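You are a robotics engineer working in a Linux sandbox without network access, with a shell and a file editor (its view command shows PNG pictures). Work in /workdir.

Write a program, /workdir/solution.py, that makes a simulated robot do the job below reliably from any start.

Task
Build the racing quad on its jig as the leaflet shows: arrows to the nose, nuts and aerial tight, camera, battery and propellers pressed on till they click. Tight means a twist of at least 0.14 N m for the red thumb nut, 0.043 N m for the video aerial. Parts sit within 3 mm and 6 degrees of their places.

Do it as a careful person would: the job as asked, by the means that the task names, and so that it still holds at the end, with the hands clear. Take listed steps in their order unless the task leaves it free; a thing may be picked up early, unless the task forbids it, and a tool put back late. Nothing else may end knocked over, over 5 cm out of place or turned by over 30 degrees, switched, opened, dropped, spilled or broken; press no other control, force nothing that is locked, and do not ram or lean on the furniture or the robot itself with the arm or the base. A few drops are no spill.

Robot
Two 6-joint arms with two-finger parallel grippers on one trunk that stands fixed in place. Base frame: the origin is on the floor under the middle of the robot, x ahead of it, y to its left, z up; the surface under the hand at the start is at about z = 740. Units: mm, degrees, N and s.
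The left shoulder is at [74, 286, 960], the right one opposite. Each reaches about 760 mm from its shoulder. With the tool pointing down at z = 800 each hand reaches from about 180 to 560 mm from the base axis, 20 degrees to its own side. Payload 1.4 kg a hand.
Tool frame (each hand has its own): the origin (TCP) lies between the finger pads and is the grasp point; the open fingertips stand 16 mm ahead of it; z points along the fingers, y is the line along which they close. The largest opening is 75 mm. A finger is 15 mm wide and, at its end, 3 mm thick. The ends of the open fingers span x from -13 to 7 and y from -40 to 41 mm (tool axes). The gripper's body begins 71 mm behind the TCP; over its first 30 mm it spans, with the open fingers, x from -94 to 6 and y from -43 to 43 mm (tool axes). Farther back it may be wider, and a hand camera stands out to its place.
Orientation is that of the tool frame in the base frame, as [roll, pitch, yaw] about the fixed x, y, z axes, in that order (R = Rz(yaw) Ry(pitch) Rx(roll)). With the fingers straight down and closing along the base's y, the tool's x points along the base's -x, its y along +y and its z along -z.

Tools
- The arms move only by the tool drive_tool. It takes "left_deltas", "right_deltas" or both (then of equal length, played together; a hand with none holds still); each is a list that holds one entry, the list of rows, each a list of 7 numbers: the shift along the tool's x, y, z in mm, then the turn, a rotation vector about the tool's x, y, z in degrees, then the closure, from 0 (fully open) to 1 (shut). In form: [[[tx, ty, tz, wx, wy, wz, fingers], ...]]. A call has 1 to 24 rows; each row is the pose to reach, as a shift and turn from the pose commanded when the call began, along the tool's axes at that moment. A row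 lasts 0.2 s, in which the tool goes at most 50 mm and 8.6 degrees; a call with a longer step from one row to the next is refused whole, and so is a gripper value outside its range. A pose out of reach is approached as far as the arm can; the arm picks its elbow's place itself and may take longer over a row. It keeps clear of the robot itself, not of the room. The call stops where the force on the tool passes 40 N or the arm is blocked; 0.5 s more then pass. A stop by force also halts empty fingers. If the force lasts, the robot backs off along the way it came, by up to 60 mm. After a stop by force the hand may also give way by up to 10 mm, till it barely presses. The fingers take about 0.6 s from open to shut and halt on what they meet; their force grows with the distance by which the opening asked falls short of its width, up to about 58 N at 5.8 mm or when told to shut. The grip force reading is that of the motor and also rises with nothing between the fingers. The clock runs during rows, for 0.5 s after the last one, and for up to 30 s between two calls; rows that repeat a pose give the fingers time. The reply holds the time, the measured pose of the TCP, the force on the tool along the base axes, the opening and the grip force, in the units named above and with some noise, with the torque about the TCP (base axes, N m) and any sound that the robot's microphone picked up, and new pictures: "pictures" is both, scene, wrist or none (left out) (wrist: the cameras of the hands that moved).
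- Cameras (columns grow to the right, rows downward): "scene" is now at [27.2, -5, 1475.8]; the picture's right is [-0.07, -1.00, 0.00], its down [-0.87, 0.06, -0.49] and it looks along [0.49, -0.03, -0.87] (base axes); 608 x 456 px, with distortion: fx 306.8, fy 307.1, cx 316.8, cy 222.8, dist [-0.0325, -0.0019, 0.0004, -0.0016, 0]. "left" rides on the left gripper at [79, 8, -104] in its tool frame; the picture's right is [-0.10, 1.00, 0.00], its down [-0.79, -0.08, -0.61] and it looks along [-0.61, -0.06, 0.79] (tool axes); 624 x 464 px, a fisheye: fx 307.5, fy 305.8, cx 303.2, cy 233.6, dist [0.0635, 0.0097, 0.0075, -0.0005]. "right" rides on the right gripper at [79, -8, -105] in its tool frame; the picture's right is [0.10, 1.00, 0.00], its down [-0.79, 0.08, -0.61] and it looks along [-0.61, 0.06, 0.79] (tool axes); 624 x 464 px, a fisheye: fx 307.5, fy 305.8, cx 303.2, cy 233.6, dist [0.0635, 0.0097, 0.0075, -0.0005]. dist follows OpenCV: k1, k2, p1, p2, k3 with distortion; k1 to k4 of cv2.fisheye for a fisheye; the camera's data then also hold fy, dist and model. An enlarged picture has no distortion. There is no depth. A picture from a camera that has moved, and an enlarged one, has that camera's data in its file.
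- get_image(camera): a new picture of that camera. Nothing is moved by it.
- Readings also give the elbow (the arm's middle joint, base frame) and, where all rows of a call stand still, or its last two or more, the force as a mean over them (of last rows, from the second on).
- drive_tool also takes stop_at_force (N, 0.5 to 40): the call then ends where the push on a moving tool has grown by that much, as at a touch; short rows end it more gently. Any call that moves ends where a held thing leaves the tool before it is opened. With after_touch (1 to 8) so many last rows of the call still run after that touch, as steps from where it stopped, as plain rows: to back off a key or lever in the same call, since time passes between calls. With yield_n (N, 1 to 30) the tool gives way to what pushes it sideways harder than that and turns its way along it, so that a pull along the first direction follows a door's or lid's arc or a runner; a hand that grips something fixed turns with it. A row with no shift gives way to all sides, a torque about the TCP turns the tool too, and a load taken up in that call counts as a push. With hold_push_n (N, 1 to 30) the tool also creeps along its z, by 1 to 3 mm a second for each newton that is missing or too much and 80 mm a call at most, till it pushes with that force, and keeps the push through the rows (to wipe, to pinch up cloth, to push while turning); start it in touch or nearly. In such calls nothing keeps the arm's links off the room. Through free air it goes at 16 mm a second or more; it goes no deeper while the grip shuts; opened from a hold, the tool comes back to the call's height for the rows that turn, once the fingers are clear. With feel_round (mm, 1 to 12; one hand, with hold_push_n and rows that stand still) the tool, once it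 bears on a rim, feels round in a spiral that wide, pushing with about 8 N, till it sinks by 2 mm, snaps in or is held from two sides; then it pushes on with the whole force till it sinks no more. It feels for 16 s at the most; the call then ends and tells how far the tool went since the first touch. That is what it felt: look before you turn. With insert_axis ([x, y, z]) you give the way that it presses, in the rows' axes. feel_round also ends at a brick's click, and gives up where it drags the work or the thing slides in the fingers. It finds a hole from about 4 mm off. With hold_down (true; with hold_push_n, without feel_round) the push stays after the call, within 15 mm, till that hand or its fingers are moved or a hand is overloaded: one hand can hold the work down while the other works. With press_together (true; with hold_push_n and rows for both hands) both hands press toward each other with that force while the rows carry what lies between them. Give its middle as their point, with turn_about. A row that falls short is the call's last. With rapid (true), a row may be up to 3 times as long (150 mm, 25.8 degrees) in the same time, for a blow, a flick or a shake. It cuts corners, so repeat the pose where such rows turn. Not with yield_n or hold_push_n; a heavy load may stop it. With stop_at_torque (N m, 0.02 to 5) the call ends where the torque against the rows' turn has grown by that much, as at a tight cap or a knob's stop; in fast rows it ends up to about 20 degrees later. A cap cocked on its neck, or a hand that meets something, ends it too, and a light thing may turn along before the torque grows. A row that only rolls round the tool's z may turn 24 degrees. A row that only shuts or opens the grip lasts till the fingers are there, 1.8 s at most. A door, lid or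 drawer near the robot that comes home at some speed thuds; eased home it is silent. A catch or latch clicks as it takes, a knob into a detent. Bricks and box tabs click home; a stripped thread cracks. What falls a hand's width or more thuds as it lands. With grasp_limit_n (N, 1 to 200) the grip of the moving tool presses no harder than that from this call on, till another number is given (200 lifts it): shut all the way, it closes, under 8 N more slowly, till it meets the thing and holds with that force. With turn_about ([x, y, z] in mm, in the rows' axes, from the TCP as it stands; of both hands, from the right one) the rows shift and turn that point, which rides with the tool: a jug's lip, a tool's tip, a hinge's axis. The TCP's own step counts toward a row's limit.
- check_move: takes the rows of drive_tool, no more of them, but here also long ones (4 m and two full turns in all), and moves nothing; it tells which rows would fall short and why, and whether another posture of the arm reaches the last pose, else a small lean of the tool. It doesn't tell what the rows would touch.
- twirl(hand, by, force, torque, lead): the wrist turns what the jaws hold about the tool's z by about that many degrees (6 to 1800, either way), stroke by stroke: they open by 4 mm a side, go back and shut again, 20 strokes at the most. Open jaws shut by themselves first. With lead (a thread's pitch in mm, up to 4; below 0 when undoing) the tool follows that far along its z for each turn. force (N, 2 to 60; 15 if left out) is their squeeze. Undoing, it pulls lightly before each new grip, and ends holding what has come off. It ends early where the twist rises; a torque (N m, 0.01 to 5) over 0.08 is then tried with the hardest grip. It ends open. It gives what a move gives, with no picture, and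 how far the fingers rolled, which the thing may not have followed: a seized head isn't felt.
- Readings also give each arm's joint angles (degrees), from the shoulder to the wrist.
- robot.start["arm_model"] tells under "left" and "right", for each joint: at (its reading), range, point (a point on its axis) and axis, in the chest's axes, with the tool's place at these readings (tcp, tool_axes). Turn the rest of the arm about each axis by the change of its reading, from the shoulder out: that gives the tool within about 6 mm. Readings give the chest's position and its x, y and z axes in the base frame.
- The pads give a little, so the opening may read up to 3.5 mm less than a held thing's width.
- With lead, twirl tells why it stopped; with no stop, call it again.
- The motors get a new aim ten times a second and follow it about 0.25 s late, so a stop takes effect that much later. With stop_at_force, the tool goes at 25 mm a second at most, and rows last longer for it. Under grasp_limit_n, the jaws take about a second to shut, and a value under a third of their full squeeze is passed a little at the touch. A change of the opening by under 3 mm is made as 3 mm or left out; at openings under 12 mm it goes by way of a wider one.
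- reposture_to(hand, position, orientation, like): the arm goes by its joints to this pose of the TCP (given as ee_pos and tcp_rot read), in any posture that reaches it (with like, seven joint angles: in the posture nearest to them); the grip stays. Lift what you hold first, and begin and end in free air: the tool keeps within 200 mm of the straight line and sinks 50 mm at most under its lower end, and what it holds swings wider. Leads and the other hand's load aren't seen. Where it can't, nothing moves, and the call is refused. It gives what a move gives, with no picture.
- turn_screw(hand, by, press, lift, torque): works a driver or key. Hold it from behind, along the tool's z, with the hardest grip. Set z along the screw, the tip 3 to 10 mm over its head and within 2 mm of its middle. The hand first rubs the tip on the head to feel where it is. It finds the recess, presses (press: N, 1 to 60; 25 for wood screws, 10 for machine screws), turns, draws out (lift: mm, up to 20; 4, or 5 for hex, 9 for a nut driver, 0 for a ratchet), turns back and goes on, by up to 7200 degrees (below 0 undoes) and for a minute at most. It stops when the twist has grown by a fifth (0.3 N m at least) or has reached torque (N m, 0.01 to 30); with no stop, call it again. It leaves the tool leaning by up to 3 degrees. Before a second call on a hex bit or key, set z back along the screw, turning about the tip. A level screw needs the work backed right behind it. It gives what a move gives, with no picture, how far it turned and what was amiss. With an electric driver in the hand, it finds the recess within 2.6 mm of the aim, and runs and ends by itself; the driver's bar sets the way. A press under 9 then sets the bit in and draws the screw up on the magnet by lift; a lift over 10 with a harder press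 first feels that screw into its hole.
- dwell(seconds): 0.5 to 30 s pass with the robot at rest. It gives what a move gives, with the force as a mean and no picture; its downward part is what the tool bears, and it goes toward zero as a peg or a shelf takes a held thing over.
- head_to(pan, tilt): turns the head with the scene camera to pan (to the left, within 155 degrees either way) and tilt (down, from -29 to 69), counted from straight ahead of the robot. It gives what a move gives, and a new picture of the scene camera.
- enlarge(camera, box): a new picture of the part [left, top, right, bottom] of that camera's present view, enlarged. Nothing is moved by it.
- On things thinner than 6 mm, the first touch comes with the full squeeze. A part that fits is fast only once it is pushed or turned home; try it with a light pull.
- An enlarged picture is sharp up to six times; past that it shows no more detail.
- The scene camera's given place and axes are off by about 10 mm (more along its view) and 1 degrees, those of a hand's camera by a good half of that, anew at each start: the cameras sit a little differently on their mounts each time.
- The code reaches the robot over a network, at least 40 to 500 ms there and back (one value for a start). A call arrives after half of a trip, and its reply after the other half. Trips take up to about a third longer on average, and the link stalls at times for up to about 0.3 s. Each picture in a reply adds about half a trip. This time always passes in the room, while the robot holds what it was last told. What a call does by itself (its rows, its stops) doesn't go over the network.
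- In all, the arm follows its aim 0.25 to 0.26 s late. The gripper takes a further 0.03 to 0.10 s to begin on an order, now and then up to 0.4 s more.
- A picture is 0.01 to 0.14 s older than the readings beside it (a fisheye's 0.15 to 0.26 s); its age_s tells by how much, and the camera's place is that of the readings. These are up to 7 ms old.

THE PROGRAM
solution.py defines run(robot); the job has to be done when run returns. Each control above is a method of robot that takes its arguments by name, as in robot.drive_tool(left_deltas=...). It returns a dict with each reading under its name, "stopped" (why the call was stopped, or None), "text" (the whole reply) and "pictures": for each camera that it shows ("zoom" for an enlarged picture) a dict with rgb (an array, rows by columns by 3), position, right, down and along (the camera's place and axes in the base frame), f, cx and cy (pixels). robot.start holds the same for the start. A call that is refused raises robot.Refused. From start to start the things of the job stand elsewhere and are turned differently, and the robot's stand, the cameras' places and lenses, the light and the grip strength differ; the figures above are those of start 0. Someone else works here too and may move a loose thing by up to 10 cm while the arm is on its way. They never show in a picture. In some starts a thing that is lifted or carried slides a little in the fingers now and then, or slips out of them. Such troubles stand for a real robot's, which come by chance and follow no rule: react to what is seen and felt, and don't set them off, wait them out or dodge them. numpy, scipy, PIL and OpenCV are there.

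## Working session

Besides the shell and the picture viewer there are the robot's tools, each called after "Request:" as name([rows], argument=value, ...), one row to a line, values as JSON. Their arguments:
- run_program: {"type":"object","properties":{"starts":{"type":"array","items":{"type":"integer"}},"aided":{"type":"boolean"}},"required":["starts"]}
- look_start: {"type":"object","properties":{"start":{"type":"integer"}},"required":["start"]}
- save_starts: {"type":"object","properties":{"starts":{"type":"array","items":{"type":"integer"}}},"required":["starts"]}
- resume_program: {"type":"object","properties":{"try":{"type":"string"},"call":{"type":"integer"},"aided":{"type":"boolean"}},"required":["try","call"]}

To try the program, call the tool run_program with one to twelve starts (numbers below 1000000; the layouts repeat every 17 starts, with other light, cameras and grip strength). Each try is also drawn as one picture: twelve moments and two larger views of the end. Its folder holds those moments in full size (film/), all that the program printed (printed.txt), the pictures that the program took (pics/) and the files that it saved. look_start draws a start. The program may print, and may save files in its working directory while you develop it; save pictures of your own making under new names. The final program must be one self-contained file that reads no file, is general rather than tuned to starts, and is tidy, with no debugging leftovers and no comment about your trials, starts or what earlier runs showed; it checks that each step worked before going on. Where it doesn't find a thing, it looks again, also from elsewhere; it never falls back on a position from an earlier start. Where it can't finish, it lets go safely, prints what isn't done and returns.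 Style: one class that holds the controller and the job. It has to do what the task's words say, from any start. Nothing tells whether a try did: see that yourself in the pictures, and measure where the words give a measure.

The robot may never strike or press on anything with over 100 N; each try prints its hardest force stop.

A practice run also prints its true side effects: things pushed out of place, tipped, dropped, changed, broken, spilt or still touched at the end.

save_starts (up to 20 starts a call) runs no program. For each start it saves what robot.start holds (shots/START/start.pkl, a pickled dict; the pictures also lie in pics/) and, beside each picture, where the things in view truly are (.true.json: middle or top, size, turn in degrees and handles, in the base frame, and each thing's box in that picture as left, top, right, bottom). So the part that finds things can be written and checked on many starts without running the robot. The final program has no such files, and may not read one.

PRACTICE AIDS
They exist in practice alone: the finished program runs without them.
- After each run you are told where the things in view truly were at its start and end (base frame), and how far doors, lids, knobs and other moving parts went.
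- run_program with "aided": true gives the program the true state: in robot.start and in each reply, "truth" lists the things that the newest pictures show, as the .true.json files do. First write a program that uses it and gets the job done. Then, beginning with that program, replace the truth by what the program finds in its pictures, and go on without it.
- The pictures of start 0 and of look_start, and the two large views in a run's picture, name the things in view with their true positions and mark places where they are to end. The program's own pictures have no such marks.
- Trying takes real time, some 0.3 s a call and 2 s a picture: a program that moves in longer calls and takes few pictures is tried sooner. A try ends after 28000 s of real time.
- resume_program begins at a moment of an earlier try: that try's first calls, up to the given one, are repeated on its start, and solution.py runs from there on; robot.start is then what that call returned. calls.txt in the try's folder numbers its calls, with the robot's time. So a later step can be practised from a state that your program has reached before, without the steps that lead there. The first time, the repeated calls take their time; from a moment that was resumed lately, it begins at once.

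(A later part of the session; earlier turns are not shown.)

```bash
cd /workdir && cat src/g_planning.py
```

```text
# ---------------------------------------------------------------- room for the hand

CELL, FAR = 1.25, 75.0
PEDESTAL_X, PEDESTAL_Z = 170.0, 895.0


def map_space(scene, walls):
    """For each millimetre of height, a map of how far it is to the nearest thing that stands so high."""
    things = [thing for thing in scene if thing.name != "leaflet"]
    corners = [carry(thing.T, thing.form.corners)[:, :2] for thing in things]
    origin = np.vstack(corners).min(0) - FAR
    tops = np.zeros(((np.vstack(corners).max(0) + FAR - origin) / CELL).astype(int), np.float32)
    for thing, outline in zip(things, corners):
        low, high = ((np.array([outline.min(0), outline.max(0)]) - origin) / CELL).astype(int)
        cells = np.mgrid[low[0]:high[0] + 2, low[1]:high[1] + 2].reshape(2, -1)
        eye = thing.T[:3, 3] + 20000 * UP
        rays = unit(np.c_[origin + CELL * cells.T, np.full(cells.shape[1], TABLE_Z)] - eye)
        depth = cast(thing.form, carry(inverse(thing.T), eye), rays @ thing.T[:3, :3])[0]
        tops[tuple(cells)] = np.maximum(tops[tuple(cells)], eye[2] + rays[:, 2] * depth - TABLE_Z)
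    gaps = np.empty((int(tops.max()) + 2, *tops.shape), np.uint8)
    for level, layer in enumerate(gaps):
        layer[:] = np.minimum(cv2.distanceTransform((tops <= level).view(np.uint8), cv2.DIST_L2, 3), FAR / CELL) * CELL * 3
    return Record(origin=origin, gaps=gaps, walls=walls)


def room(space, points, radii):
    """The least level gap between a set of balls and the things, the walls and the robot's pedestal."""
    level = np.floor(points[..., 2] - radii - TABLE_Z - 0.2).astype(int)
    cells = np.clip((points[..., :2] - space.origin) / CELL + 0.5, 0, np.array(space.gaps.shape[1:]) - 1).astype(int)
    gap = np.where(level < 0, 0, space.gaps[level.clip(0, len(space.gaps) - 1), cells[..., 0], cells[..., 1]] / 3 - CELL / 2)
    for middle, normal in space.walls:
        gap = np.minimum(gap, (middle - points) @ normal - 3)
    gap = np.minimum(gap, np.maximum(points[..., 0] - PEDESTAL_X, points[..., 2] - PEDESTAL_Z))
    return (gap - radii).min(-1)


def hand_balls():
    """The hand as balls (x, y, z, radius, share of the opening that is added to y)."""
    balls = []
    for z in (*np.arange(16, -10, -2.5), *np.arange(-12, -57, -5.5)):
        _, back, inner, thickness, _ = [np.interp(-z, -FINGER[:, 0], column) for column in FINGER.T]
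        radius = max(0.0, -9 - z) * 0.09
        for x in np.linspace(back - 1, 7, int((8 - back) / (2.5 + radius)) + 1):
            balls += [(x, y * side, z, radius, side / 2) for y in (inner + radius, thickness) for side in (1, -1)]
    balls += [(x, y, z, 8, 0) for x in np.linspace(-91, 3, 10) for y in np.linspace(-40, 40, 9) for z in (-72,)]
    balls += [(x, y, -98, 8, 0) for x in (-91, -44, 3) for y in (-40, 0, 40)]
    balls += [(-44, 0, -115, 38, 0), (-44, 0, -160, 46, 0), (10, 0, -130, 22, 0), (48, 0, -122, 22, 0), (83, 0, -109, 23, 0)]
    return np.array(balls).T


HAND_BALLS = hand_balls()


def hand_room(space, tools, openings):
    """The room around the hand at each of these poses."""
    x, y, z, radii, share = HAND_BALLS
    y = y + share * np.reshape(openings, (-1, 1))
    local = np.stack(np.broadcast_arrays(x, y, z), -1)
    return room(space, local @ tools[:, :3, :3].transpose(0, 2, 1) + tools[:, None, :3, 3], radii)


def arm_room(space, side, postures):
    _, elbows, wrists = links_of(side, postures)
    return room(space, np.stack([elbows, (elbows + wrists) / 2, wrists], -2), np.array([55, 50, 48]))


def joint_room(postures):
    return np.minimum(postures - LOWEST, HIGHEST - postures).min(-1)


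# ---------------------------------------------------------------- grasps
# A grasp is a pose of the tool in the part's frame.  Only the firm ones are used to seat a part.

PAD = np.array([(x, 0, z) for z in np.arange(16, -1, -0.5) for x in np.arange(6, -6.3 - 0.83 * (16 - z), -0.5)])
PITCHES = (0, 12, -12, 22, -22, 32, -32, 40, -40, 47)
REGRASP_COST = 14.0


def grasps_at(point, yaws, width, floor, handicap=0.0):
    """Grasps from above whose pads meet at a point of the part, with the fingertips at the height floor.
    At yaw 0 they close along the part's y."""
    grasps = []
    for pitch in PITCHES:
        R = DOWN @ turn("y", -pitch)
        pad = PAD @ R.T
        lift = floor - pad[:, 2].min()
        middle = pad[np.abs(pad[:, 2] + lift - point[2]) < 0.6, 0].mean()
        grasps += [Record(T=flat(*point[:2], 0, yaw + half) @ pose((-middle, 0, lift), R), width=width, cost=handicap, firm=True)
                   for yaw in yaws for half in (0, 180)]
    return grasps


def grasps_round(point, axis, width, depth):
    """Grasps from all sides that close along one of the part's axes, with the point that deep between the pads."""
    onto = {"x": turn("z", 90), "y": np.eye(3), "z": turn("x", 90)}[axis]
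    angles = [quarter + angle for quarter in (0, 90, 180, 270) for angle in (0, 15, 30, 39, 43, 47, 51, 60, 75)]
    return [Record(T=pose(point, onto @ turn("YZ", (angle, half))) @ pose((0, 0, depth - 16)), width=width, cost=1.0, firm=False)
            for angle in angles for half in (0, 180)]


def make_grasps():
    plate = grasps_at((0, 0, 29), (45, 135), 46.1, 21)
    for i in (-1, 1):
        plate += grasps_at((STACK * i, 0, 29), [0], 33.5, 21, 1) + grasps_at((0, STACK * i, 29), [90], 33.5, 21, 1)
    arm = grasps_at((MOTOR, 0, 14), range(0, 180, 15), 25, 9, 16)
    for x, handicap in (14, 1.5), (26, 0.3), (38, 0), (52, 1.5):
        arm += grasps_at((x, 0, 3.8), [0], 14, 1.3, handicap)
    board = grasps_at((0, 0, 7), (45, 135), 50.2, 2.5) + grasps_at((0, 0, 3.6), (0, 90), 36.4, 1.5, 5)
    propeller = grasps_at((0, 0, 6), (0,), 14, 2) + grasps_at((0, 0, 6), (-15, 15), 14, 2, 1) + grasps_at((0, 0, 6), (-28, 28), 14, 2, 3)
    camera = grasps_at((0, 0, 20.5), [0], 19.2, 15.5) + grasps_round((4.3, 0, 19.5), "x", 27.8, 3.5)
    camera += grasps_round((0, 0, 13), "y", 19.2, 3.5) + grasps_round((0, 0, 13.15), "z", 26.3, 3.5)
    return {"bottom plate": plate, "green arm": arm, "purple arm": arm,
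            "red board": board, "blue board": board, "yellow board": board, "camera": camera,
            "sleeve": grasps_at((0, 0, 34), [0], 12, 26),
            "top plate": grasps_at((0, 0, 5.5), [0], 38, 1),
            "nut": grasps_at((0, 0, 10), [0], 19.4, 5.5),
            "aerial": grasps_at((0, 0, 59), [0], 17.8, 52),
            "green propeller": propeller, "purple propeller": propeller,
            "battery": grasps_at((0, 0, 18), [0], 31, 11.5) + grasps_at((0, 0, 18), [90], 59.8, 11.5, 1)}


def alike_poses(name, T):
    """The poses in which a part is the same as in T."""
    return np.array([T @ flat(0, 0, 0, yaw) for yaw in range(0, 360, KINDS[name].period or 15)])


def rate_grasps(space, arm, tools, widths, lift):
    """The cost of having the hand at each pose and up to lift above it, and how wide it had best open there."""
    costs, openings = np.full(len(tools), np.inf), widths + 0.0
    above = raised(tools, lift)
    above[:, :2, 3] += 7 * unit((tools[:, :3, 3] - shoulder_of(arm.side))[:, :2])
    postures = posture_for(arm, np.array([tools, above]))
    spare = joint_room(postures).min(0)
    able = np.nonzero((spare > 2) & (arm_room(space, arm.side, postures).min(0) > 0) & (tools[:, 2, 2] < -0.5)
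                      & (np.abs(tools[:, 2, 1]) < 0.35))[0]
    able = able[hand_room(space, tools[able], widths[able] + 3) > 0]
    if len(able):
        tried = np.minimum(widths[able] + np.array([[16], [12], [9], [6.5]]), 75)
        gaps = np.array([hand_room(space, tools[able], opening) for opening in tried])
        openings[able] = tried[gaps.argmax(0), np.arange(len(able))]
        gap, reach = gaps.max(0), norm((tools[able, :3, 3] - shoulder_of(arm.side))[:, :2])
        costs[able] = np.where(gap > 0.9, 0.8 * np.maximum(5 - gap, 0) ** 2, np.inf) + 7 * (1 + tools[able, 2, 2])
        costs[able] += np.maximum(14 - spare[able], 0) ** 2 / 30 + np.maximum(reach - 480, 0) ** 2 / 2000
    return costs, openings


def rate_site(space, arms, grasps, poses, lift=65):
    """For each arm and grasp, the best of the alike poses of a part, its cost and the opening there."""
    tools = (poses[:, None] @ np.array([grasp.T for grasp in grasps])).reshape(-1, 4, 4)
    widths = np.tile([grasp.width for grasp in grasps], len(poses))
    rated = np.array([rate_grasps(space, arm, tools, widths, lift) for arm in arms])
    costs, openings = rated.reshape(len(arms), 2, len(poses), -1).transpose(1, 2, 0, 3)
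    best = costs.argmin(0)
    return Record(costs=costs.min(0), poses=poses[best], openings=np.take_along_axis(openings, best[None], 0)[0])


def free_places(space, table, name, form, attitudes, spots=2):
    """Poses in which a part can be laid down on the bare table, at a few spots that both hands reach."""
    grid = np.mgrid[table[:, 0].min():table[:, 0].max():15, table[:, 1].min():table[:, 1].max():15].reshape(2, -1).T
    grid = np.array([(*p, TABLE_Z) for p in grid if cv2.pointPolygonTest(table[:, :2].astype(np.float32), p, True) > 25 + form.radius / 2])
    rests = np.array([flat(0, 0, 0, yaw) @ resting(form, attitude) for attitude in attitudes
                      for yaw in np.arange(0, 360 if any(attitude) else KINDS[name].period or 1, 22.5)])
    feet = np.array([carry(T, form.edges[::len(form.edges) // 50, :3]) * (1, 1, 0) + UP for T in rests])
    gaps = np.array([room(space, grid[:, None] + foot, 0) for foot in feet])
    reach = np.max([norm((grid - shoulder_of(side))[:, :2]) for side in SIDES], 0)
    merit = gaps.clip(0, 50).mean(0) - 0.2 * np.maximum(reach - 480, 0) - 0.4 * np.maximum(290 - grid[:, 0], 0)
    places = []
    for _ in range(spots):
        k = merit.argmax()
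        places += [shifted(T, grid[k]) for T in rests[gaps[:, k] > 9]]
        merit = merit - 100 * (norm(grid - grid[k]) < 110)
    return places


def first_move(arms, grasps, start, goal, stops=()):
    """The first of the cheapest moves that take a part from one rated site to another, by way of stops."""
    handicaps = np.array([grasp.cost for grasp in grasps])
    finish = goal.costs + [0 if grasp.firm else np.inf for grasp in grasps]
    onward = finish[None]
    for _ in range(4 if stops else 0):
        holding = onward.min(0) + handicaps
        onward = np.array([finish] + [stop.costs + REGRASP_COST + (stop.costs + holding).min() for stop in stops])
    costs = start.costs + handicaps + onward
    site, *choice = np.unravel_index(costs.argmin(), costs.shape)
    end, choice = [goal, *stops][site], tuple(choice)
    return Record(cost=costs.min(), final=end is goal, arm=arms[choice[0]], grasp=grasps[choice[1]], start=start.poses[choice],
                  goal=end.poses[choice], opening=start.openings[choice], release=end.openings[choice])


# ---------------------------------------------------------------- ways through the air

def park_posture(side):
    return np.array([10 * SIDES[side], -20, 90, 75, 0, 0.0])


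def line(a, b, stride):
    """Poses from a to b, b included, no farther apart than stride mm or a fifth as many degrees."""
    change = step_of(inverse(a) @ b)
    count = int(max(norm(change[:3]), 5.5 * norm(change[3:])) / stride) + 1
    return [a @ pose_of(change * (k + 1) / count) for k in range(count)]


def way_between(space, arm, start, goal, opening, load):
    """Postures that lead from one pose of the hand to another, as low as is safe, or None.
    The load is given as points in the tool frame."""
    def least_room(postures):
        tools = true_tool(arm, links_of(arm.side, postures)[0], arm.errors)
        gaps = [hand_room(space, tools, opening), arm_room(space, arm.side, postures) + 4, 2 * joint_room(postures)]
        if len(load):
            gaps.append(room(space, load @ tools[:, :3, :3].transpose(0, 2, 1) + tools[:, None, :3, 3], 8) + 8)
        return np.min(gaps, 0)

    low = min(start[2, 3], goal[2, 3])
    for height, pull in sorted(((h, p) for h in range(0, 200, 15) for p in (0, 0.1, 0.2, 0.35, 0.6)), key=lambda c: c[0] + 200 * c[1]):
        ends = [raised(T, max(0, low + height - T[2, 3])) for T in (start, goal)]
        a, b = posture_for(arm, np.array(ends))
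        share = np.linspace(0, 1, 2 + int(np.abs(b - a).max() / 2))[:, None]
        middle = a + (b - a) * share
        middle[:, 1:4] += (park_posture(arm.side) - middle)[:, 1:4] * pull * np.sin(np.pi * share) ** 0.7
        gaps = least_room(middle)
        from_ends = len(share) * np.minimum(share, 1 - share)[:, 0]
        if gaps.min() > 0 and (gaps >= np.minimum(min(gaps[0], gaps[-1]) - 2 + from_ends, 9)).all():
            return np.vstack([posture_for(arm, np.array(line(start, ends[0], 20))), middle,
                              posture_for(arm, np.array(line(ends[1], goal, 20)))])
    return None
```

```bash
cd /workdir && cat src/h_builder.py
```

```text
# ---------------------------------------------------------------- the controller and the job

OPEN, HOVER = 75.0, 40.0
SQUEEZE = 45.0


class Trouble(Exception):
    """A step didn't work; it can be tried anew."""


class QuadBuilder:
    def __init__(self, robot):
        self.robot = robot
        self.forms, self.grasps, self.steps = make_forms(), make_grasps(), make_steps()
        self.scene, self.walls, self.table, self.jig, self.leaflet = [], [], None, None, None
        self.upset = False
        self.arms = [self.make_arm(side, robot.start) for side in SIDES]

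    @staticmethod
    def make_arm(side, start):
        """An arm's state; its aim is the reading at which it should come to rest under the present command."""
        read = pose(start[side + "_ee_pos"], turn("xyz", start[side + "_tcp_rot"]))
        lens = {key: value for key, value in start["pictures"][side].items() if key != "rgb"}
        mount = inverse(read) @ camera_pose(lens)
        return Record(side=side, read=read, aim=read, lens=lens, given_mount=mount, mount=mount, opening=OPEN, gap=OPEN,
                      errors=0 * ERROR_SIZES, doubt=np.diag(ERROR_SIZES ** 2), last_look=posture_of(side, read),
                      held=None, grip=None, first_grip=None, width=0.0, parked=False)

    # ------------------------------------------------------------ moving

    def note(self, reply):
        for arm in self.arms:
            arm.read = pose(reply[arm.side + "_ee_pos"], turn("xyz", reply[arm.side + "_tcp_rot"]))
            arm.gap = reply[arm.side + "_opening"]
        return reply

    def drive(self, arm, poses, openings=None, **options):
        """Commands the poses one after the other, a row each; gives the last reply."""
        openings = np.broadcast_to(arm.opening if openings is None else openings, len(poses))
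        arm.parked = False
        for k in range(0, len(poses), 24):
            rows = [[*step_of(inverse(arm.aim) @ T).tolist(), float(np.clip(1 - opening / OPEN, 0, 1))]
                    for T, opening in zip(poses[k:k + 24], openings[k:])]
            reply = self.note(self.robot.drive_tool(**{arm.side + "_deltas": [rows]}, **options))
            arm.aim, arm.opening = (arm.read if reply["stopped"] else poses[k + len(rows) - 1]), openings[k + len(rows) - 1]
            if arm.held and arm.gap < arm.width - 6:
                part, arm.held = arm.held, None
                self.scene = [thing for thing in self.scene if thing is not part]
                raise Trouble(f"the {part.name} slipped out of the fingers")
            if reply["stopped"]:
                break
        return reply

    def drive_freely(self, arm, poses, opening=None):
        stopped = self.drive(arm, poses, opening)["stopped"]
        if stopped:
            raise Trouble(f"the {arm.side} arm was stopped: {stopped}")

    def follow(self, arm, poses, opening=None, stride=40.0):
        """Goes through the poses in free air."""
        rows = [arm.aim]
        for before, T in zip([arm.aim, *poses], poses):
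            if len(line(rows[-1], T, stride)) > 1 and before is not rows[-1]:
                rows += line(rows[-1], before, stride)
                rows[-1] = before
        rows += line(rows[-1], poses[-1], stride)
        self.drive_freely(arm, rows[1:], opening)

    def hand_pose(self, arm):
        return true_tool(arm, arm.read, arm.errors)

    def set_opening(self, arm, opening, **options):
        return self.drive(arm, [arm.aim], opening, **options)

    def rise(self, arm, height):
        start = true_tool(arm, arm.aim, arm.errors)
        self.follow(arm, list(command_for(arm, np.array(line(start, raised(start, height), 10)))), stride=11)

    def swaying(self, arm, T, heights, sways):
        """Rows that pass these heights over T while swaying round the vertical, which shakes the joints' friction loose."""
        out = unit((T[:3, 3] - shoulder_of(arm.side)) * (1, 1, 0))
        ring = [out, 0.7 * (np.cross(UP, out) + UP), -out, -0.7 * (np.cross(UP, out) + UP)]
        poses = np.array([shifted(T, height * UP + sway * ring[k % 4]) for k, (height, sway) in enumerate(zip(heights, sways))])
        return list(command_for(arm, poses))

    def descend(self, arm, T, height, free=True):
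        """Brings the hand to T from above, and takes up how far the arm trails its command."""
        rows = self.swaying(arm, T, np.linspace(height, 0, 16), np.linspace(8, 0, 16))
        lead = line(arm.aim, raised(arm.aim, rows[0][2, 3] - arm.aim[2, 3]), 14) if arm.aim[2, 3] < rows[0][2, 3] - 12 else [arm.aim]
        self.drive_freely(arm, lead + line(lead[-1], rows[0], 25)[:-1] + rows)
        miss = arm.read[:3, 3] - arm.aim[:3, 3]
        arm.aim = shifted(arm.aim, miss - np.clip(miss / 2, -0.6, 0.6) if free else np.clip(miss / 2, -1, 1))

    def travel(self, arm, T, opening=None):
        """Takes the hand, with what it holds, through the air to T."""
        load = carry(arm.grip, arm.held.form.edges[::5, :3]) if arm.held else []
        space = map_space([thing for thing in self.scene if thing is not arm.held], self.walls)
        way = way_between(space, arm, true_tool(arm, arm.aim, arm.errors), T, opening or arm.gap, load)
        if way is None:
            raise Trouble("no free way was found")
        self.follow(arm, list(links_of(arm.side, way)[0]), opening, 25 if arm.held else 40)

    def park(self, arm):
        if arm.parked:
            return
        goal = park_posture(arm.side)
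        if self.scene:
            self.travel(arm, true_tool(arm, links_of(arm.side, goal)[0], arm.errors))
        else:
            self.follow(arm, list(links_of(arm.side, np.linspace(posture_of(arm.side, arm.aim), goal, 40))[0]))
        arm.parked = True

    def take_turn(self, arm):
        """Clears the bench for this arm."""
        for other in self.arms:
            if other is not arm:
                self.park(other)

    # ------------------------------------------------------------ looking with the head

    def enlarged(self, camera, low, high):
        return self.robot.enlarge(camera=camera, box=[int(v) for v in (*low, *high)])["pictures"]["zoom"]

    def view_table(self, pan, tilt):
        """A sharp view of the whole table from the head, with the table's tone and outline in it."""
        for arm in self.arms:
            self.park(arm)
        lens = self.robot.head_to(pan=pan, tilt=tilt)["pictures"]["scene"]
        size = np.array(lens["rgb"].shape[1::-1])
        wide = make_view(self.enlarged("scene", (0, 0), size))
        table = table_tone(wide)
        outline = outline_of(table_patch(wide, table))
        uv = (outline - wide.centre) / wide.f * lens["f"] + (lens["cx"], lens["cy"])
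        low, high, tile = np.maximum(uv.min(0) - 4, 0), np.minimum(uv.max(0) + 4, size), lens["f"] * np.array([0.495, 0.371])
        columns, rows = [np.linspace(a, b - t, int((b - a) / (t - 3)) + 1) for a, b, t in zip(low, high, tile)]
        view = make_view(stitch([self.enlarged("scene", (x, y), (x, y) + tile) for y in rows for x in columns]))
        view.table, view.outline = table, pixels(view, on_plane(wide, outline, TABLE_Z))
        label_colours(view, table)
        view.on_table = cv2.erode(inside(view, on_plane(view, view.outline, TABLE_Z)), np.ones((9, 9))) > 0
        view.on_table |= ~np.isin(view.labels, nearest_colour(tone([WHITE, GREY, BLACK, WOOD])))
        return view

    def find_fixtures(self, view):
        """Finds the jig, the stands and the walls; from then on, all places count from the jig."""
        scene = []
        take_stock(view, self.forms, scene, WOODEN)
        if len(scene) < len(WOODEN):
            raise Trouble("the jig and the stands were not found")
        view.spread = spread_of(7, 12, 1, 1)
        fit([view], scene, scene, 8)
        view.spread = None
        for thing in scene:
            settle(thing, thing.T, level_spread(thing.T, 2.5, 0.15, 0.15, 2.5))
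        self.scene, self.jig, self.table = scene, scene[0], on_plane(view, view.outline, TABLE_Z)
        settle(self.jig, flat(*self.jig.T[:2, 3], TABLE_Z, yaw_of(self.jig.T)), None)
        self.leaflet = find_leaflet(view, table_patch(view, view.table), self.forms["leaflet"])
        self.walls = [(middle, normal) for middle, normal in long_edges(self.table) if 0.3 < normal[0] < 0.9]
        self.walls.append((self.leaflet.T[:3, 3], self.leaflet.T[:3, :3] @ turn("y", LEAFLET_LEAN)[:, 0]))

    def recognise(self, view):
        """Lays the view on what is known, and forgets the loose parts that are no longer where they were."""
        view.spread = spread_of(7, 12, 1, 1)
        if not find_bearings(view, self.scene, 60):
            raise Trouble("the head's camera did not find its bearings")
        view.spread = None
        self.scene = [thing for thing in self.scene if not thing.loose or (thing.score > SEEN and rate(view, thing) > 0.8)]
        for thing in self.scene:
            take_pixels(view, thing)
            thing.T = thing.prior

    def survey(self, pan=0, tilt=58):
        """Looks the table over with the head's camera, and finds the loose parts."""
        view = self.view_table(pan, tilt)
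        if self.jig:
            self.recognise(view)
        else:
            self.find_fixtures(view)
        view.labels[cv2.dilate(inside(view, carry(self.leaflet.T, self.leaflet.form.corners)), np.ones((3, 25))) > 0] = TAKEN
        known = len(self.scene)
        take_stock(view, self.forms, self.scene, KINDS)
        for thing in self.scene[known:]:
            leaning = np.abs(thing.T[2, :3]).max() < 0.9995
            settle(thing, thing.T, level_spread(thing.T, 3, *((2.5, 2.5) if leaning else (0.15, 0.15)), 2.5))
            thing.loose = True

    # ------------------------------------------------------------ looking with a hand

    def zoom(self, arm, points):
        """A view from the hand's camera that takes in these points."""
        local = carry(inverse(true_camera(arm, arm.read, arm.errors)), points)
        angles = np.arctan2(norm(local[:, :2]), local[:, 2])[:, None]
        centre = np.array([arm.lens["cx"], arm.lens["cy"]])
        uv = (centre + arm.lens["f"] * angles * (1 + 0.06 * angles ** 2) * unit(local[:, :2])).clip((70, 0), (550, 460))
        half = np.clip((uv.max(0) - uv.min(0)).max() / 2 + 15, 100, 225)
        middle = np.clip((uv.max(0) + uv.min(0)) / 2, half, (620 - half, 460 - half))
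        picture = self.enlarged(arm.side, middle - half, middle + half)
        arm.read = camera_pose(picture) @ inverse(arm.given_mount)
        view = make_view(picture, *expect_camera(arm, arm.read))
        view.riders = [(body("hand", hand_shape(arm.gap), None), inverse(arm.mount))]
        return view

    def find_fingers(self, arm):
        """Measures where the hand's camera sits, from the fingers in its picture."""
        hand = body("hand", hand_shape(arm.gap), self.hand_pose(arm))
        view = self.zoom(arm, carry(hand.T, hand.form.edges[:, :3]))
        hand.T, view.riders, tried = view.T @ inverse(arm.mount), [], []
        for depth in (0, -5, 5, -10, 10):
            view.T = view.prior @ pose((0, 0, depth))
            view.spread = spread_of(5, 8, 0.6, 0.6)
            lock_on(view, [hand], [], 39)
            fit([view], [hand], [], 14)
            tried.append((hand.score, inverse(hand.T) @ view.T))
        score, mount = max(tried, key=lambda trial: trial[0])
        if score < 0.5:
            raise Trouble(f"the {arm.side} fingers were not made out")
        arm.mount = mount

    def look(self, arm, points, target=None):
        """Fits the camera, the things in view and the part in the hand to a new picture around the points."""
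        view = self.zoom(arm, points)
        others = [thing for thing in self.scene if thing is not arm.held]
        for thing in others:
            thing.T, thing.score, thing.sought = thing.prior, 0.0, 0
        if arm.held:
            self.fit_held(arm, view, others)
        things = [thing for thing in others if in_frame(view, pixels(view, carry(thing.T, thing.form.edges[::20, :3]))).any()]
        distance = norm(np.mean(points, 0) - view.T[:3, 3])
        doubt = np.sqrt(np.trace(view.spread[:3, :3]) + np.radians(distance) ** 2 * np.trace(view.spread[3:, 3:]))
        if not find_bearings(view, things, int(np.clip((1.5 * doubt + 3) * view.f / distance, 16, 120))):
            raise Trouble("the hand's camera did not find its bearings")
        learn_errors(arm, view)
        if target and target.score < 0.55:
            found = seek(view, target, others, target.spread + level_spread(target.T, 3, 0.3, 0.3, 3), 10)
            if found.score > target.score + 0.04:
                target.T, target.score, target.doubt = found.T, found.score, found.doubt
        for thing in things:
            if thing.loose and thing.score > (SEEN if thing is target else 0.55):
                settle(thing, thing.T, thing.doubt + level_spread(thing.T, 0.6, 0.1, 0.1, 0.6))
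            elif thing.score < SEEN or thing.loose:
                thing.T = thing.prior
        return view

    def fit_held(self, arm, view, others):
        """Measures how the part sits in the fingers, where it may have slid."""
        part, hand = arm.held, view.T @ inverse(arm.mount)
        settle(part, hand @ arm.first_grip, None)
        found = seek(view, part, others, spread_within(arm.first_grip, (0.7, 0.3, 0.7, 0.7, 1.5, 0.7)), 1)
        slid = seek(view, part, others, spread_within(arm.first_grip, (2.5, 0.4, 2.5, 1, 6, 1)), 3 if found.score > 0.6 else 12)
        if slid.score > found.score + 0.06:
            found, arm.first_grip = slid, inverse(hand) @ slid.T
        part.T, part.score, part.sought, arm.grip = found.T, found.score, found.sought, inverse(hand) @ found.T
        view.riders.append((part, inverse(arm.mount) @ arm.grip))

    def calibrate(self, arm):
        """Learns the arm's errors from some looks at the jig."""
        self.park(arm)
        self.find_fingers(arm)
        self.take_turn(arm)
        middle = self.jig.T[:3, 3]
        out = unit((middle - shoulder_of(arm.side)) * (1, 1, 0))
        bearing = np.degrees(np.arctan2(out[1], out[0]))
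        for height, roll in (170, 0), (130, 45 * SIDES[arm.side]):
            place = middle + height * UP - max(30, norm((middle - shoulder_of(arm.side))[:2]) - 440) * out
            self.travel(arm, pose(place, turn("z", bearing + roll) @ DOWN @ turn("y", -10)))
            self.look(arm, carry(self.jig.T, 1.3 * self.jig.form.corners))

    # ------------------------------------------------------------ handling a part

    @staticmethod
    def surroundings(T, form, margin):
        """Points around a part, for a picture to take in."""
        return (carry(T, form.corners)[:, None] + margin * np.c_[CORNERS, np.zeros(4)]).reshape(-1, 3)

    def pick(self, move):
        """Takes the part as planned and lifts it."""
        arm, part, grasp = move.arm, move.part, move.grasp
        self.take_turn(arm)
        relative = inverse(part.T) @ move.start @ grasp.T
        self.travel(arm, raised(part.T @ relative, HOVER + 20), move.opening)
        self.descend(arm, raised(part.T @ relative, HOVER), 20)
        self.look(arm, self.surroundings(part.T, part.form, 45), part)
        for _ in range(4):
            if part.score < SEEN:
                raise Trouble(f"the {part.name} is not where it was")
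            self.descend(arm, part.T @ relative, HOVER, free=False)
            self.look(arm, self.surroundings(part.T, part.form, 10), part)
            miss = inverse(part.T @ relative) @ self.hand_pose(arm)
            if part.score > SEEN and norm(miss[:3, 3] * (1, 0.7, 1)) < 1.6:
                break
        if part.score < SEEN or norm(miss[:3, 3]) > 3.5:
            raise Trouble(f"the fingers did not get round the {part.name}")
        self.set_opening(arm, 0, grasp_limit_n=SQUEEZE)
        if not -4.5 < arm.gap - grasp.width < 2:
            self.set_opening(arm, move.opening)
            raise Trouble(f"the {part.name} was not grasped")
        arm.held, arm.width = part, arm.gap
        arm.grip = arm.first_grip = pose_of(step_of(inverse(miss)) * (1, 0, 1, 0, 1, 0)) @ inverse(grasp.T)
        self.rise(arm, HOVER)

    def held_pose(self, arm):
        return self.hand_pose(arm) @ arm.grip

    def line_up(self, arm, goal, height):
        """Holds the part that high over its goal, which is a function as it follows the looks."""
        part = arm.held
        self.travel(arm, raised(goal() @ inverse(arm.grip), height + 25))
        for _ in range(3):
            self.descend(arm, raised(goal() @ inverse(arm.grip), height), 25)
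            self.look(arm, np.vstack([self.surroundings(raised(goal(), h), part.form, 12) for h in (height, 0)]))
            miss = step_of(inverse(raised(goal(), height)) @ self.held_pose(arm))
            if norm(miss[:3]) < 2.5 and norm(miss[3:]) < 2.5:
                return
        raise Trouble(f"the {part.name} could not be lined up")

    def insert(self, arm, goal, entry, sway):
        """Lowers the part, swaying, over its guides; gives how far it stays above its goal."""
        tool, first = goal @ inverse(arm.grip), max(entry - 13, -4)
        heights = np.r_[np.linspace(entry + 7, entry + 2, 8), np.linspace(entry + 1, first, 14), first]
        sways = np.r_[np.linspace(6, 3, 8), np.linspace(3, sway, 12), sway / 2, 1, 0]
        self.drive_freely(arm, self.swaying(arm, tool, heights, sways))
        if first > -4 and self.held_pose(arm)[2, 3] - goal[2, 3] < entry - 6:
            count = 5 + int(first / 3)
            self.drive_freely(arm, self.swaying(arm, tool, np.linspace(first, -4, count), np.linspace(4, 0, count)))
        return self.held_pose(arm)[2, 3] - goal[2, 3]

    def let_go(self, arm, opening):
        arm.held = None
        self.set_opening(arm, opening)

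    def lay_down(self, move):
        """Puts the part on the table."""
        arm, part = move.arm, move.part
        self.line_up(arm, lambda: move.goal, 12)
        self.descend(arm, raised(move.goal @ inverse(arm.grip), 0.5), 20, free=False)
        place = shifted(move.goal, (self.held_pose(arm) - move.goal)[:3, 3] * (1, 1, 0))
        self.let_go(arm, move.release)
        settle(part, place, level_spread(place, 2, 0.15, 0.15, 3))
        self.rise(arm, HOVER)

    def put(self, move):
        """Puts the part on its seat and makes it fast."""
        arm, part, seat = move.arm, move.part, move.seat
        base = self.base_of(seat)
        relative = inverse(base.T) @ move.goal
        for sway in (5, 7, 9):
            self.line_up(arm, lambda: base.T @ relative, seat.entry + 6)
            self.insert(arm, base.T @ relative, seat.entry, sway)
            self.look(arm, self.surroundings(base.T @ relative, part.form, 15))
            if self.is_on(arm, seat, base.T @ relative):
                break
            self.rise(arm, 25)
        else:
            raise Trouble(f"the {part.name} did not go on")
        self.fasten(move, base.T @ relative)
        self.rise(arm, 3)
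        self.let_go(arm, move.release)
        part.loose, seat.part = False, part
        settle(part, base.T @ relative, spread_of(0.3, 0.3, 0.3, 1))
        self.rise(arm, 35)
        self.look(arm, self.surroundings(part.T, part.form, 25))
        settle(part, part.T, part.spread)

    def is_on(self, arm, seat, goal):
        miss = step_of(inverse(goal) @ self.held_pose(arm))
        return norm(miss[:2]) < 2 and miss[2] < (seat.entry - 2 if seat.fastening else 2.5)

    def fasten(self, move, goal):
        pass

    # ------------------------------------------------------------ planning

    def base_of(self, seat):
        return seat.base.part if seat.base else self.jig

    def plan(self, seats):
        """The next move towards filling one of the seats."""
        places = [self.base_of(seat).T @ seat.T for seat in seats]
        space = map_space(self.scene + [body(s.name, self.forms[s.name], T) for s, T in zip(seats, places)], self.walls)
        goals = [rate_site(space, self.arms, self.grasps[s.name], alike_poses(s.name, T), s.entry + 38) for s, T in zip(seats, places)]
        parts = [part for part in self.scene if part.loose and part.name in [seat.name for seat in seats]]
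        starts = [rate_site(space, self.arms, self.grasps[part.name], alike_poses(part.name, part.T)) for part in parts]
        best = Record(cost=np.inf)
        for by_stops in (False, True):
            for part, start in zip(parts, starts):
                if by_stops and (best.cost < REGRASP_COST + 6 or not np.isfinite(start.costs).any()):
                    continue
                stops = self.stops_for(part) if by_stops else ()
                for seat, goal, place in zip(seats, goals, places):
                    if seat.name == part.name:
                        move = first_move(self.arms, self.grasps[part.name], start, goal, stops)
                        move.part, move.seat = part, seat
                        move.cost += (max(T[0, 3] for T in places) - place[0, 3]) / 25
                        best = min(best, move, key=lambda m: m.cost)
        if not np.isfinite(best.cost):
            raise Trouble(f"no way was found to move the {seats[0].name}")
        return best

    def stops_for(self, part):
        """Rated places on the table where the part can be laid down and grasped anew."""
        space = map_space([thing for thing in self.scene if thing is not part], self.walls)
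        attitudes = [(0, 0)] + (KINDS[part.name].attitudes if tilt_of(part.T) > 40 else [])
        return [rate_site(space, self.arms, self.grasps[part.name], alike_poses(part.name, T))
                for T in free_places(space, self.table, part.name, part.form, attitudes)]

    # ------------------------------------------------------------ the job

    def do_move(self, seats):
        move = self.plan(seats)
        self.pick(move)
        if move.final:
            self.put(move)
        else:
            self.lay_down(move)

    def set_aside(self, arm):
        """Lays whatever the hand holds on a free spot of the table."""
        part = arm.held
        space = map_space([thing for thing in self.scene if thing is not part], self.walls)
        places = free_places(space, self.table, part.name, part.form, [(0, 0)] + KINDS[part.name].attitudes)
        grasp = Record(T=inverse(arm.grip), width=arm.width + 1)
        site = rate_site(space, [arm], [grasp], np.vstack([alike_poses(part.name, T) for T in places]))
        if not np.isfinite(site.costs[0, 0]):
            raise Trouble(f"no place was found to lay the {part.name} down")
        self.lay_down(Record(arm=arm, part=part, goal=site.poses[0, 0], release=site.openings[0, 0]))

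    def recover(self):
        """Gets the hands empty and clear, and takes stock anew."""
        for arm in self.arms:
            if not arm.parked:
                self.rise(arm, 30)
            if arm.held:
                self.set_aside(arm)
        self.survey()

    def do_step(self, step):
        troubles = 0
        while any(seat.part is None for seat in step):
            try:
                if self.upset:
                    self.recover()
                self.upset = False
                self.do_move([seat for seat in step if seat.part is None])
            except Trouble:
                troubles, self.upset = troubles + 1, True
                if troubles > 3:
                    raise

    def get_ready(self):
        self.survey()
        for arm in self.arms:
            self.calibrate(arm)

    def run(self):
        self.get_ready()
        for step in self.steps:
            self.do_step(step)


def run(robot):
    QuadBuilder(robot).run()
```

```bash
cd /workdir; cat dev/hook.py; cat mk.sh ed lq.sh; cat dev/fake.py; ls dev; nproc
```

```text
# ======== development harness
import pickle, json, os, time, traceback, io, sys
np.set_printoptions(precision=1, suppress=True, linewidth=220)
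CFG = json.load(open('/workdir/dev/cfg.json'))
def LOG(*a): print(*a, file=open('log.txt', 'a'))
class _P(pickle.Pickler):
    def persistent_id(self, o): return self.ids.get(id(o))
class _U(pickle.Unpickler):
    def persistent_load(self, k): return self.objs[k]
def _objs(b):
    d = {'f:' + n: f for n, f in b.forms.items()}; d.update(forms=b.forms, grasps=b.grasps, robot=b.robot); return d
def save_state(b, f, extra=None):
    p = _P(open(f, 'wb')); p.ids = {id(o): k for k, o in _objs(b).items()}; p.dump(({k: v for k, v in b.__dict__.items() if not callable(v)}, extra))
def load_state(b, f):
    u = _U(open(f, 'rb')); u.objs = _objs(b); d, extra = u.load(); b.__dict__.update(d); return extra
class Spy:
    def __init__(s, robot, n=0): s.r, s.n, s.start, s.Refused = robot, n, robot.start, robot.Refused
    def __getattr__(s, name):
        def f(**k):
            r = getattr(s.r, name)(**k); s.n += 1; s.last = r
            if name not in ('enlarge', 'head_to', 'check_move', 'get_image'):
                h = k.get('hand') or ('left' if 'left_deltas' in k else 'right' if 'right_deltas' in k else 'left')
                rows = k.get(h + '_deltas', [[]])[0]
                odd = [l for l in r['text'].split('\n') if not l.startswith(('left', 'right', 'time', 'chest', 'head'))]
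                LOG(f'  {s.n} {name[:5]} {h[0]} n{len(rows)}', {a: b for a, b in k.items() if 'deltas' not in a and a != 'hand'} or '', np.array(r[h + '_ee_pos']),
                    'F', np.array(r[h + '_wrist_force']).round(0), 'o', r[h + '_opening'], 'g', r[h + '_grasp_force'], r['stopped'] or '', ' '.join(odd))
            return r
        return f
def overlay(view, things, scene):
    im = np.clip(view.rgb, 0, 255).astype(np.uint8).copy()
    for t in things:
        s = visible_edges(view, t, scene, 300)
        if len(s.points) < 4: continue
        find_edges(s, 3); ok = (s.match > .25) & (np.abs(misses(s)[0]) < 1.5)
        for p, o in zip(pixels(view, carry(t.T, s.points)), ok): cv2.circle(im, (int(p[0] * 16), int(p[1] * 16)), 12, (0, 255, 0) if o else (255, 0, 255), -1, cv2.LINE_AA, 4)
    return im
def short(n): return ''.join(w[:2] for w in n.split())
class Dev(QuadBuilder):
    def enlarged(self, camera, low, high):
        p = super().enlarged(camera, low, high); self._pic = p; return p
    def look(self, arm, points, *a, **k):
        n = self.robot.n + 1; t0 = time.process_time(); grip = arm.grip; first = arm.first_grip; self._pic = None; self.__dict__.pop('_view', None)
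        save_state(self, f'look{n}.pkl', (arm.side, points, a, k))
        try: return super().look(arm, points, *a, **k)
        finally:
            view = self.__dict__.pop('_view', None); self._pic = None
            if view is not None:
                others = [t for t in self.scene if t is not arm.held]
                e = inverse(view.prior) @ view.T; tip = step_of(arm.mount @ e @ inverse(arm.mount)); tip[:3] = (view.T @ inverse(arm.mount))[:3, :3] @ tip[:3]
                shown = [t for t in self.scene if len(visible_edges(view, t, others, 30).points) > 3]
                LOG(f'  {n} LOOK f{view.f:.0f} {time.process_time() - t0:.1f}s tip', tip, ' '.join(f'{short(t.name)}{100 * t.score:.0f}' for t in shown if t.sought > 15),
                    *(('grip', step_of(arm.grip @ inverse(grip)), 'SLID' * (arm.first_grip is not first)) if arm.held else ()))
                cv2.imwrite(f'ov{n}.jpg', overlay(view, shown + [view.riders[0][0]], others)[..., ::-1])
    def zoom(self, arm, points):
        self._view = super().zoom(arm, points); return self._view
    def find_fingers(self, arm):
        super().find_fingers(arm); self.__dict__.pop('_view', None); LOG('mount', arm.side, step_of(arm.mount @ inverse(arm.given_mount)), step_of(inverse(arm.given_mount) @ arm.mount))
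    def do_move(self, seats):
        k = self.__dict__.get('moves', 0); done = sum(s.part is not None for st in self.steps for s in st)
        self._pic = None; save_state(self, f'state{k}.pkl', self.robot.n); LOG(f'MOVE {k} done {done} call {self.robot.n}'); self.moves = k + 1
        if done >= CFG.get('until', 99): raise SystemExit
        try: super().do_move(seats)
        except Trouble as e: LOG('TROUBLE', e); raise
    def pick(self, move, *a, **k):
        T = move.grasp.T; P = lambda T: round(np.degrees(np.arctan2(-T[2, 0], -T[2, 2])))
        LOG(' pick', move.part.name, move.arm.side, 'cost %.1f' % move.cost, 'final' if move.final else 'stop', 'w', move.grasp.width, 'at', T[:3, 3].round(), 'pitch', P(move.start @ T), P(move.goal @ T), 'open', move.opening, move.release, 'from', move.start[:3, 3].round(), 'to', move.goal[:3, 3].round())
        return super().pick(move, *a, **k)
    def insert(self, arm, seat, entry, *a, **k):
        LOG(' insert miss', step_of(inverse(seat) @ self.hand_pose(arm) @ arm.grip), 'entry %.1f' % entry)
        h = super().insert(arm, seat, entry, *a, **k); LOG(' inserted', step_of(inverse(seat) @ self.hand_pose(arm) @ arm.grip)); return h
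    def is_on(self, arm, seat, goal):
        r = super().is_on(arm, seat, goal); LOG(' is_on', r, step_of(inverse(goal) @ self.held_pose(arm))); return r
    def descend(self, arm, T, height, free=True):
        super().descend(arm, T, height, free); H = self.hand_pose(arm); LOG('   miss', (H - T)[:3, 3], step_of(H @ inverse(T))[3:], 'r%.0f' % norm((T[:3, 3] - shoulder_of(arm.side))[:2]))
    def survey(self, *a, **k):
        old = list(self.scene); super().survey(*a, **k)
        LOG('SURVEY gone', [short(t.name) for t in old if not any(t is x for x in self.scene)], 'new', ' '.join(f'{short(t.name)}{t.T[:3, 3].round().astype(int)}' + ('t%.0f' % tilt_of(t.T)) * bool(tilt_of(t.T) > 1) for t in self.scene if old and not any(t is x for x in old)), 'n', len(self.scene))
    def recover(self):
        try: super().recover()
        except Trouble as e: LOG('TROUBLE in recover', e); raise
    def get_ready(self):
        if not self.scene: super().get_ready()
exec(open('/workdir/dev/extra.py').read())
def run(robot):
    resumed = robot.start.get('time', 0) > 0 or 'arm_model' not in robot.start
    if resumed:
        start = pickle.load(open(f"/workdir/runs/{CFG['try']}/start.pkl", 'rb'))
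        spy = Spy(robot); spy.start = start; b = Dev(spy); spy.n = load_state(b, f"/workdir/runs/{CFG['try']}/state{CFG['step']}.pkl")
    else:
        start = robot.start; b = Dev(Spy(robot))
    pickle.dump(start, open('start.pkl', 'wb'))
    try: b.run()
    except SystemExit: pass
    except Exception: LOG(traceback.format_exc()); print(traceback.format_exc()[-120:])
#!/bin/bash
cd /workdir; if [ "$1" = final ]; then cat src/*.py > solution.py; else cat src/*.py dev/hook.py > solution.py; fi; python -c "import ast;ast.parse(open('solution.py').read())"
#!/bin/bash
cd /workdir; python -c "import sys;exec(open('dev/ed.py').read());exec(sys.stdin.read())" && ./mk.sh
#!/bin/bash
# lq.sh run from_regex [n] : log without plain drive lines
sed -n "/${2:-.}/,\$p" /workdir/runs/$1/log.txt | grep -v "^  File\|^    " | sed 's/  */ /g; s/\[ /[/g; s/ \]/]/g; s/ drive / /; s/ *$//; s/ f[0-9]* [0-9.]*s tip//' | grep -v "^ [0-9]* [lr] n[0-9]* \[.* g [0-9.]*$\|grasp_limit.* g [0-9.]*$\|^ miss" | cut -c1-${W:-170} | head -${3:-60}
# dry run: survey from a recorded log, then an ideal robot with blank looks
exec(open('/workdir/solution.py').read())
class Fake:
    class Refused(Exception): pass
    def __init__(s,n):
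        s.L=pickle.load(open(f'/workdir/runs/009_start{n}/log.pkl','rb'));s.start=s.L[0];s.k=3
        s.T={h:pose(s.start[h+'_ee_pos'],turn('xyz',s.start[h+'_tcp_rot'])) for h in SIDES};s.o={h:75 for h in SIDES};s.rows=0
    def reply(s):
        r=dict(stopped=None,text='')
        for h in SIDES: r.update({h+'_ee_pos':s.T[h][:3,3],h+'_tcp_rot':Rotation.from_matrix(s.T[h][:3,:3]).as_euler('xyz',degrees=True),h+'_opening':s.o[h],h+'_wrist_force':np.zeros(3),h+'_grasp_force':0})
        return r
    def drive_tool(s,**k):
        for h in SIDES:
            if h+'_deltas' in k:
                R=np.array(k[h+'_deltas'][0]);P=[np.eye(4)]+[pose_of(r[:6]) for r in R];d=np.array([step_of(inverse(a)@b) for a,b in zip(P,P[1:])]);s.rows+=len(R)
                assert norm(d[:,:3]).max()<=50 and norm(d[:,3:]).max()<=8.6 and len(R)<=24,d
                s.T[h]=s.T[h]@P[-1];s.o[h]=75*(1-R[-1,6]) if R[-1,6]<1 else s.width
        return s.reply()
    def head_to(s,**k): return s.L[2]
    def enlarge(s,camera,box):
        if camera=='scene': s.k+=1;return s.L[min(s.k-1,len(s.L)-3)]
        return s.L[-2 if camera=='left' else -1]
class Dry(Dev):
    def look(self,arm,points,*a,**k):
        for t in self.scene:t.score=1
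    def pick(self,move,*a,**k): self.robot.r.width=move.grasp.width;super().pick(move,*a,**k)
    def survey(self,*a,**k):
        self.robot.r.k=3
        if not self.scene: super().survey(*a,**k)
os.chdir('/tmp');open('log.txt','w');CFG['until']=99
for n in map(int,sys.argv[1:]):
    f=Fake(n);b=Dry(Spy(f));t0=time.time()
    try:b.run()
    except Trouble as e: print(e)
    except SystemExit: pass
    print(n,'calls',b.robot.n,'rows',f.rows,time.time()-t0)
ba.py
ba9.pkl
ba9b.pkl
ba9c.pkl
bake.py
cfg.json
e1.py
e2.py
e3.py
e4.py
ed.py
extra.py
fake.py
hook.py
kin.py
lib.py
ortho.py
par.json
rp.py
scenes.pkl
t1.py
t10.py
t11.py
t12.py
t13.py
t14.py
t15.py
t16.py
t17.py
t18.py
t19.py
t2.py
t3.py
t4.py
t5.py
t6.py
t7.py
t8.py
t9.py
2
```

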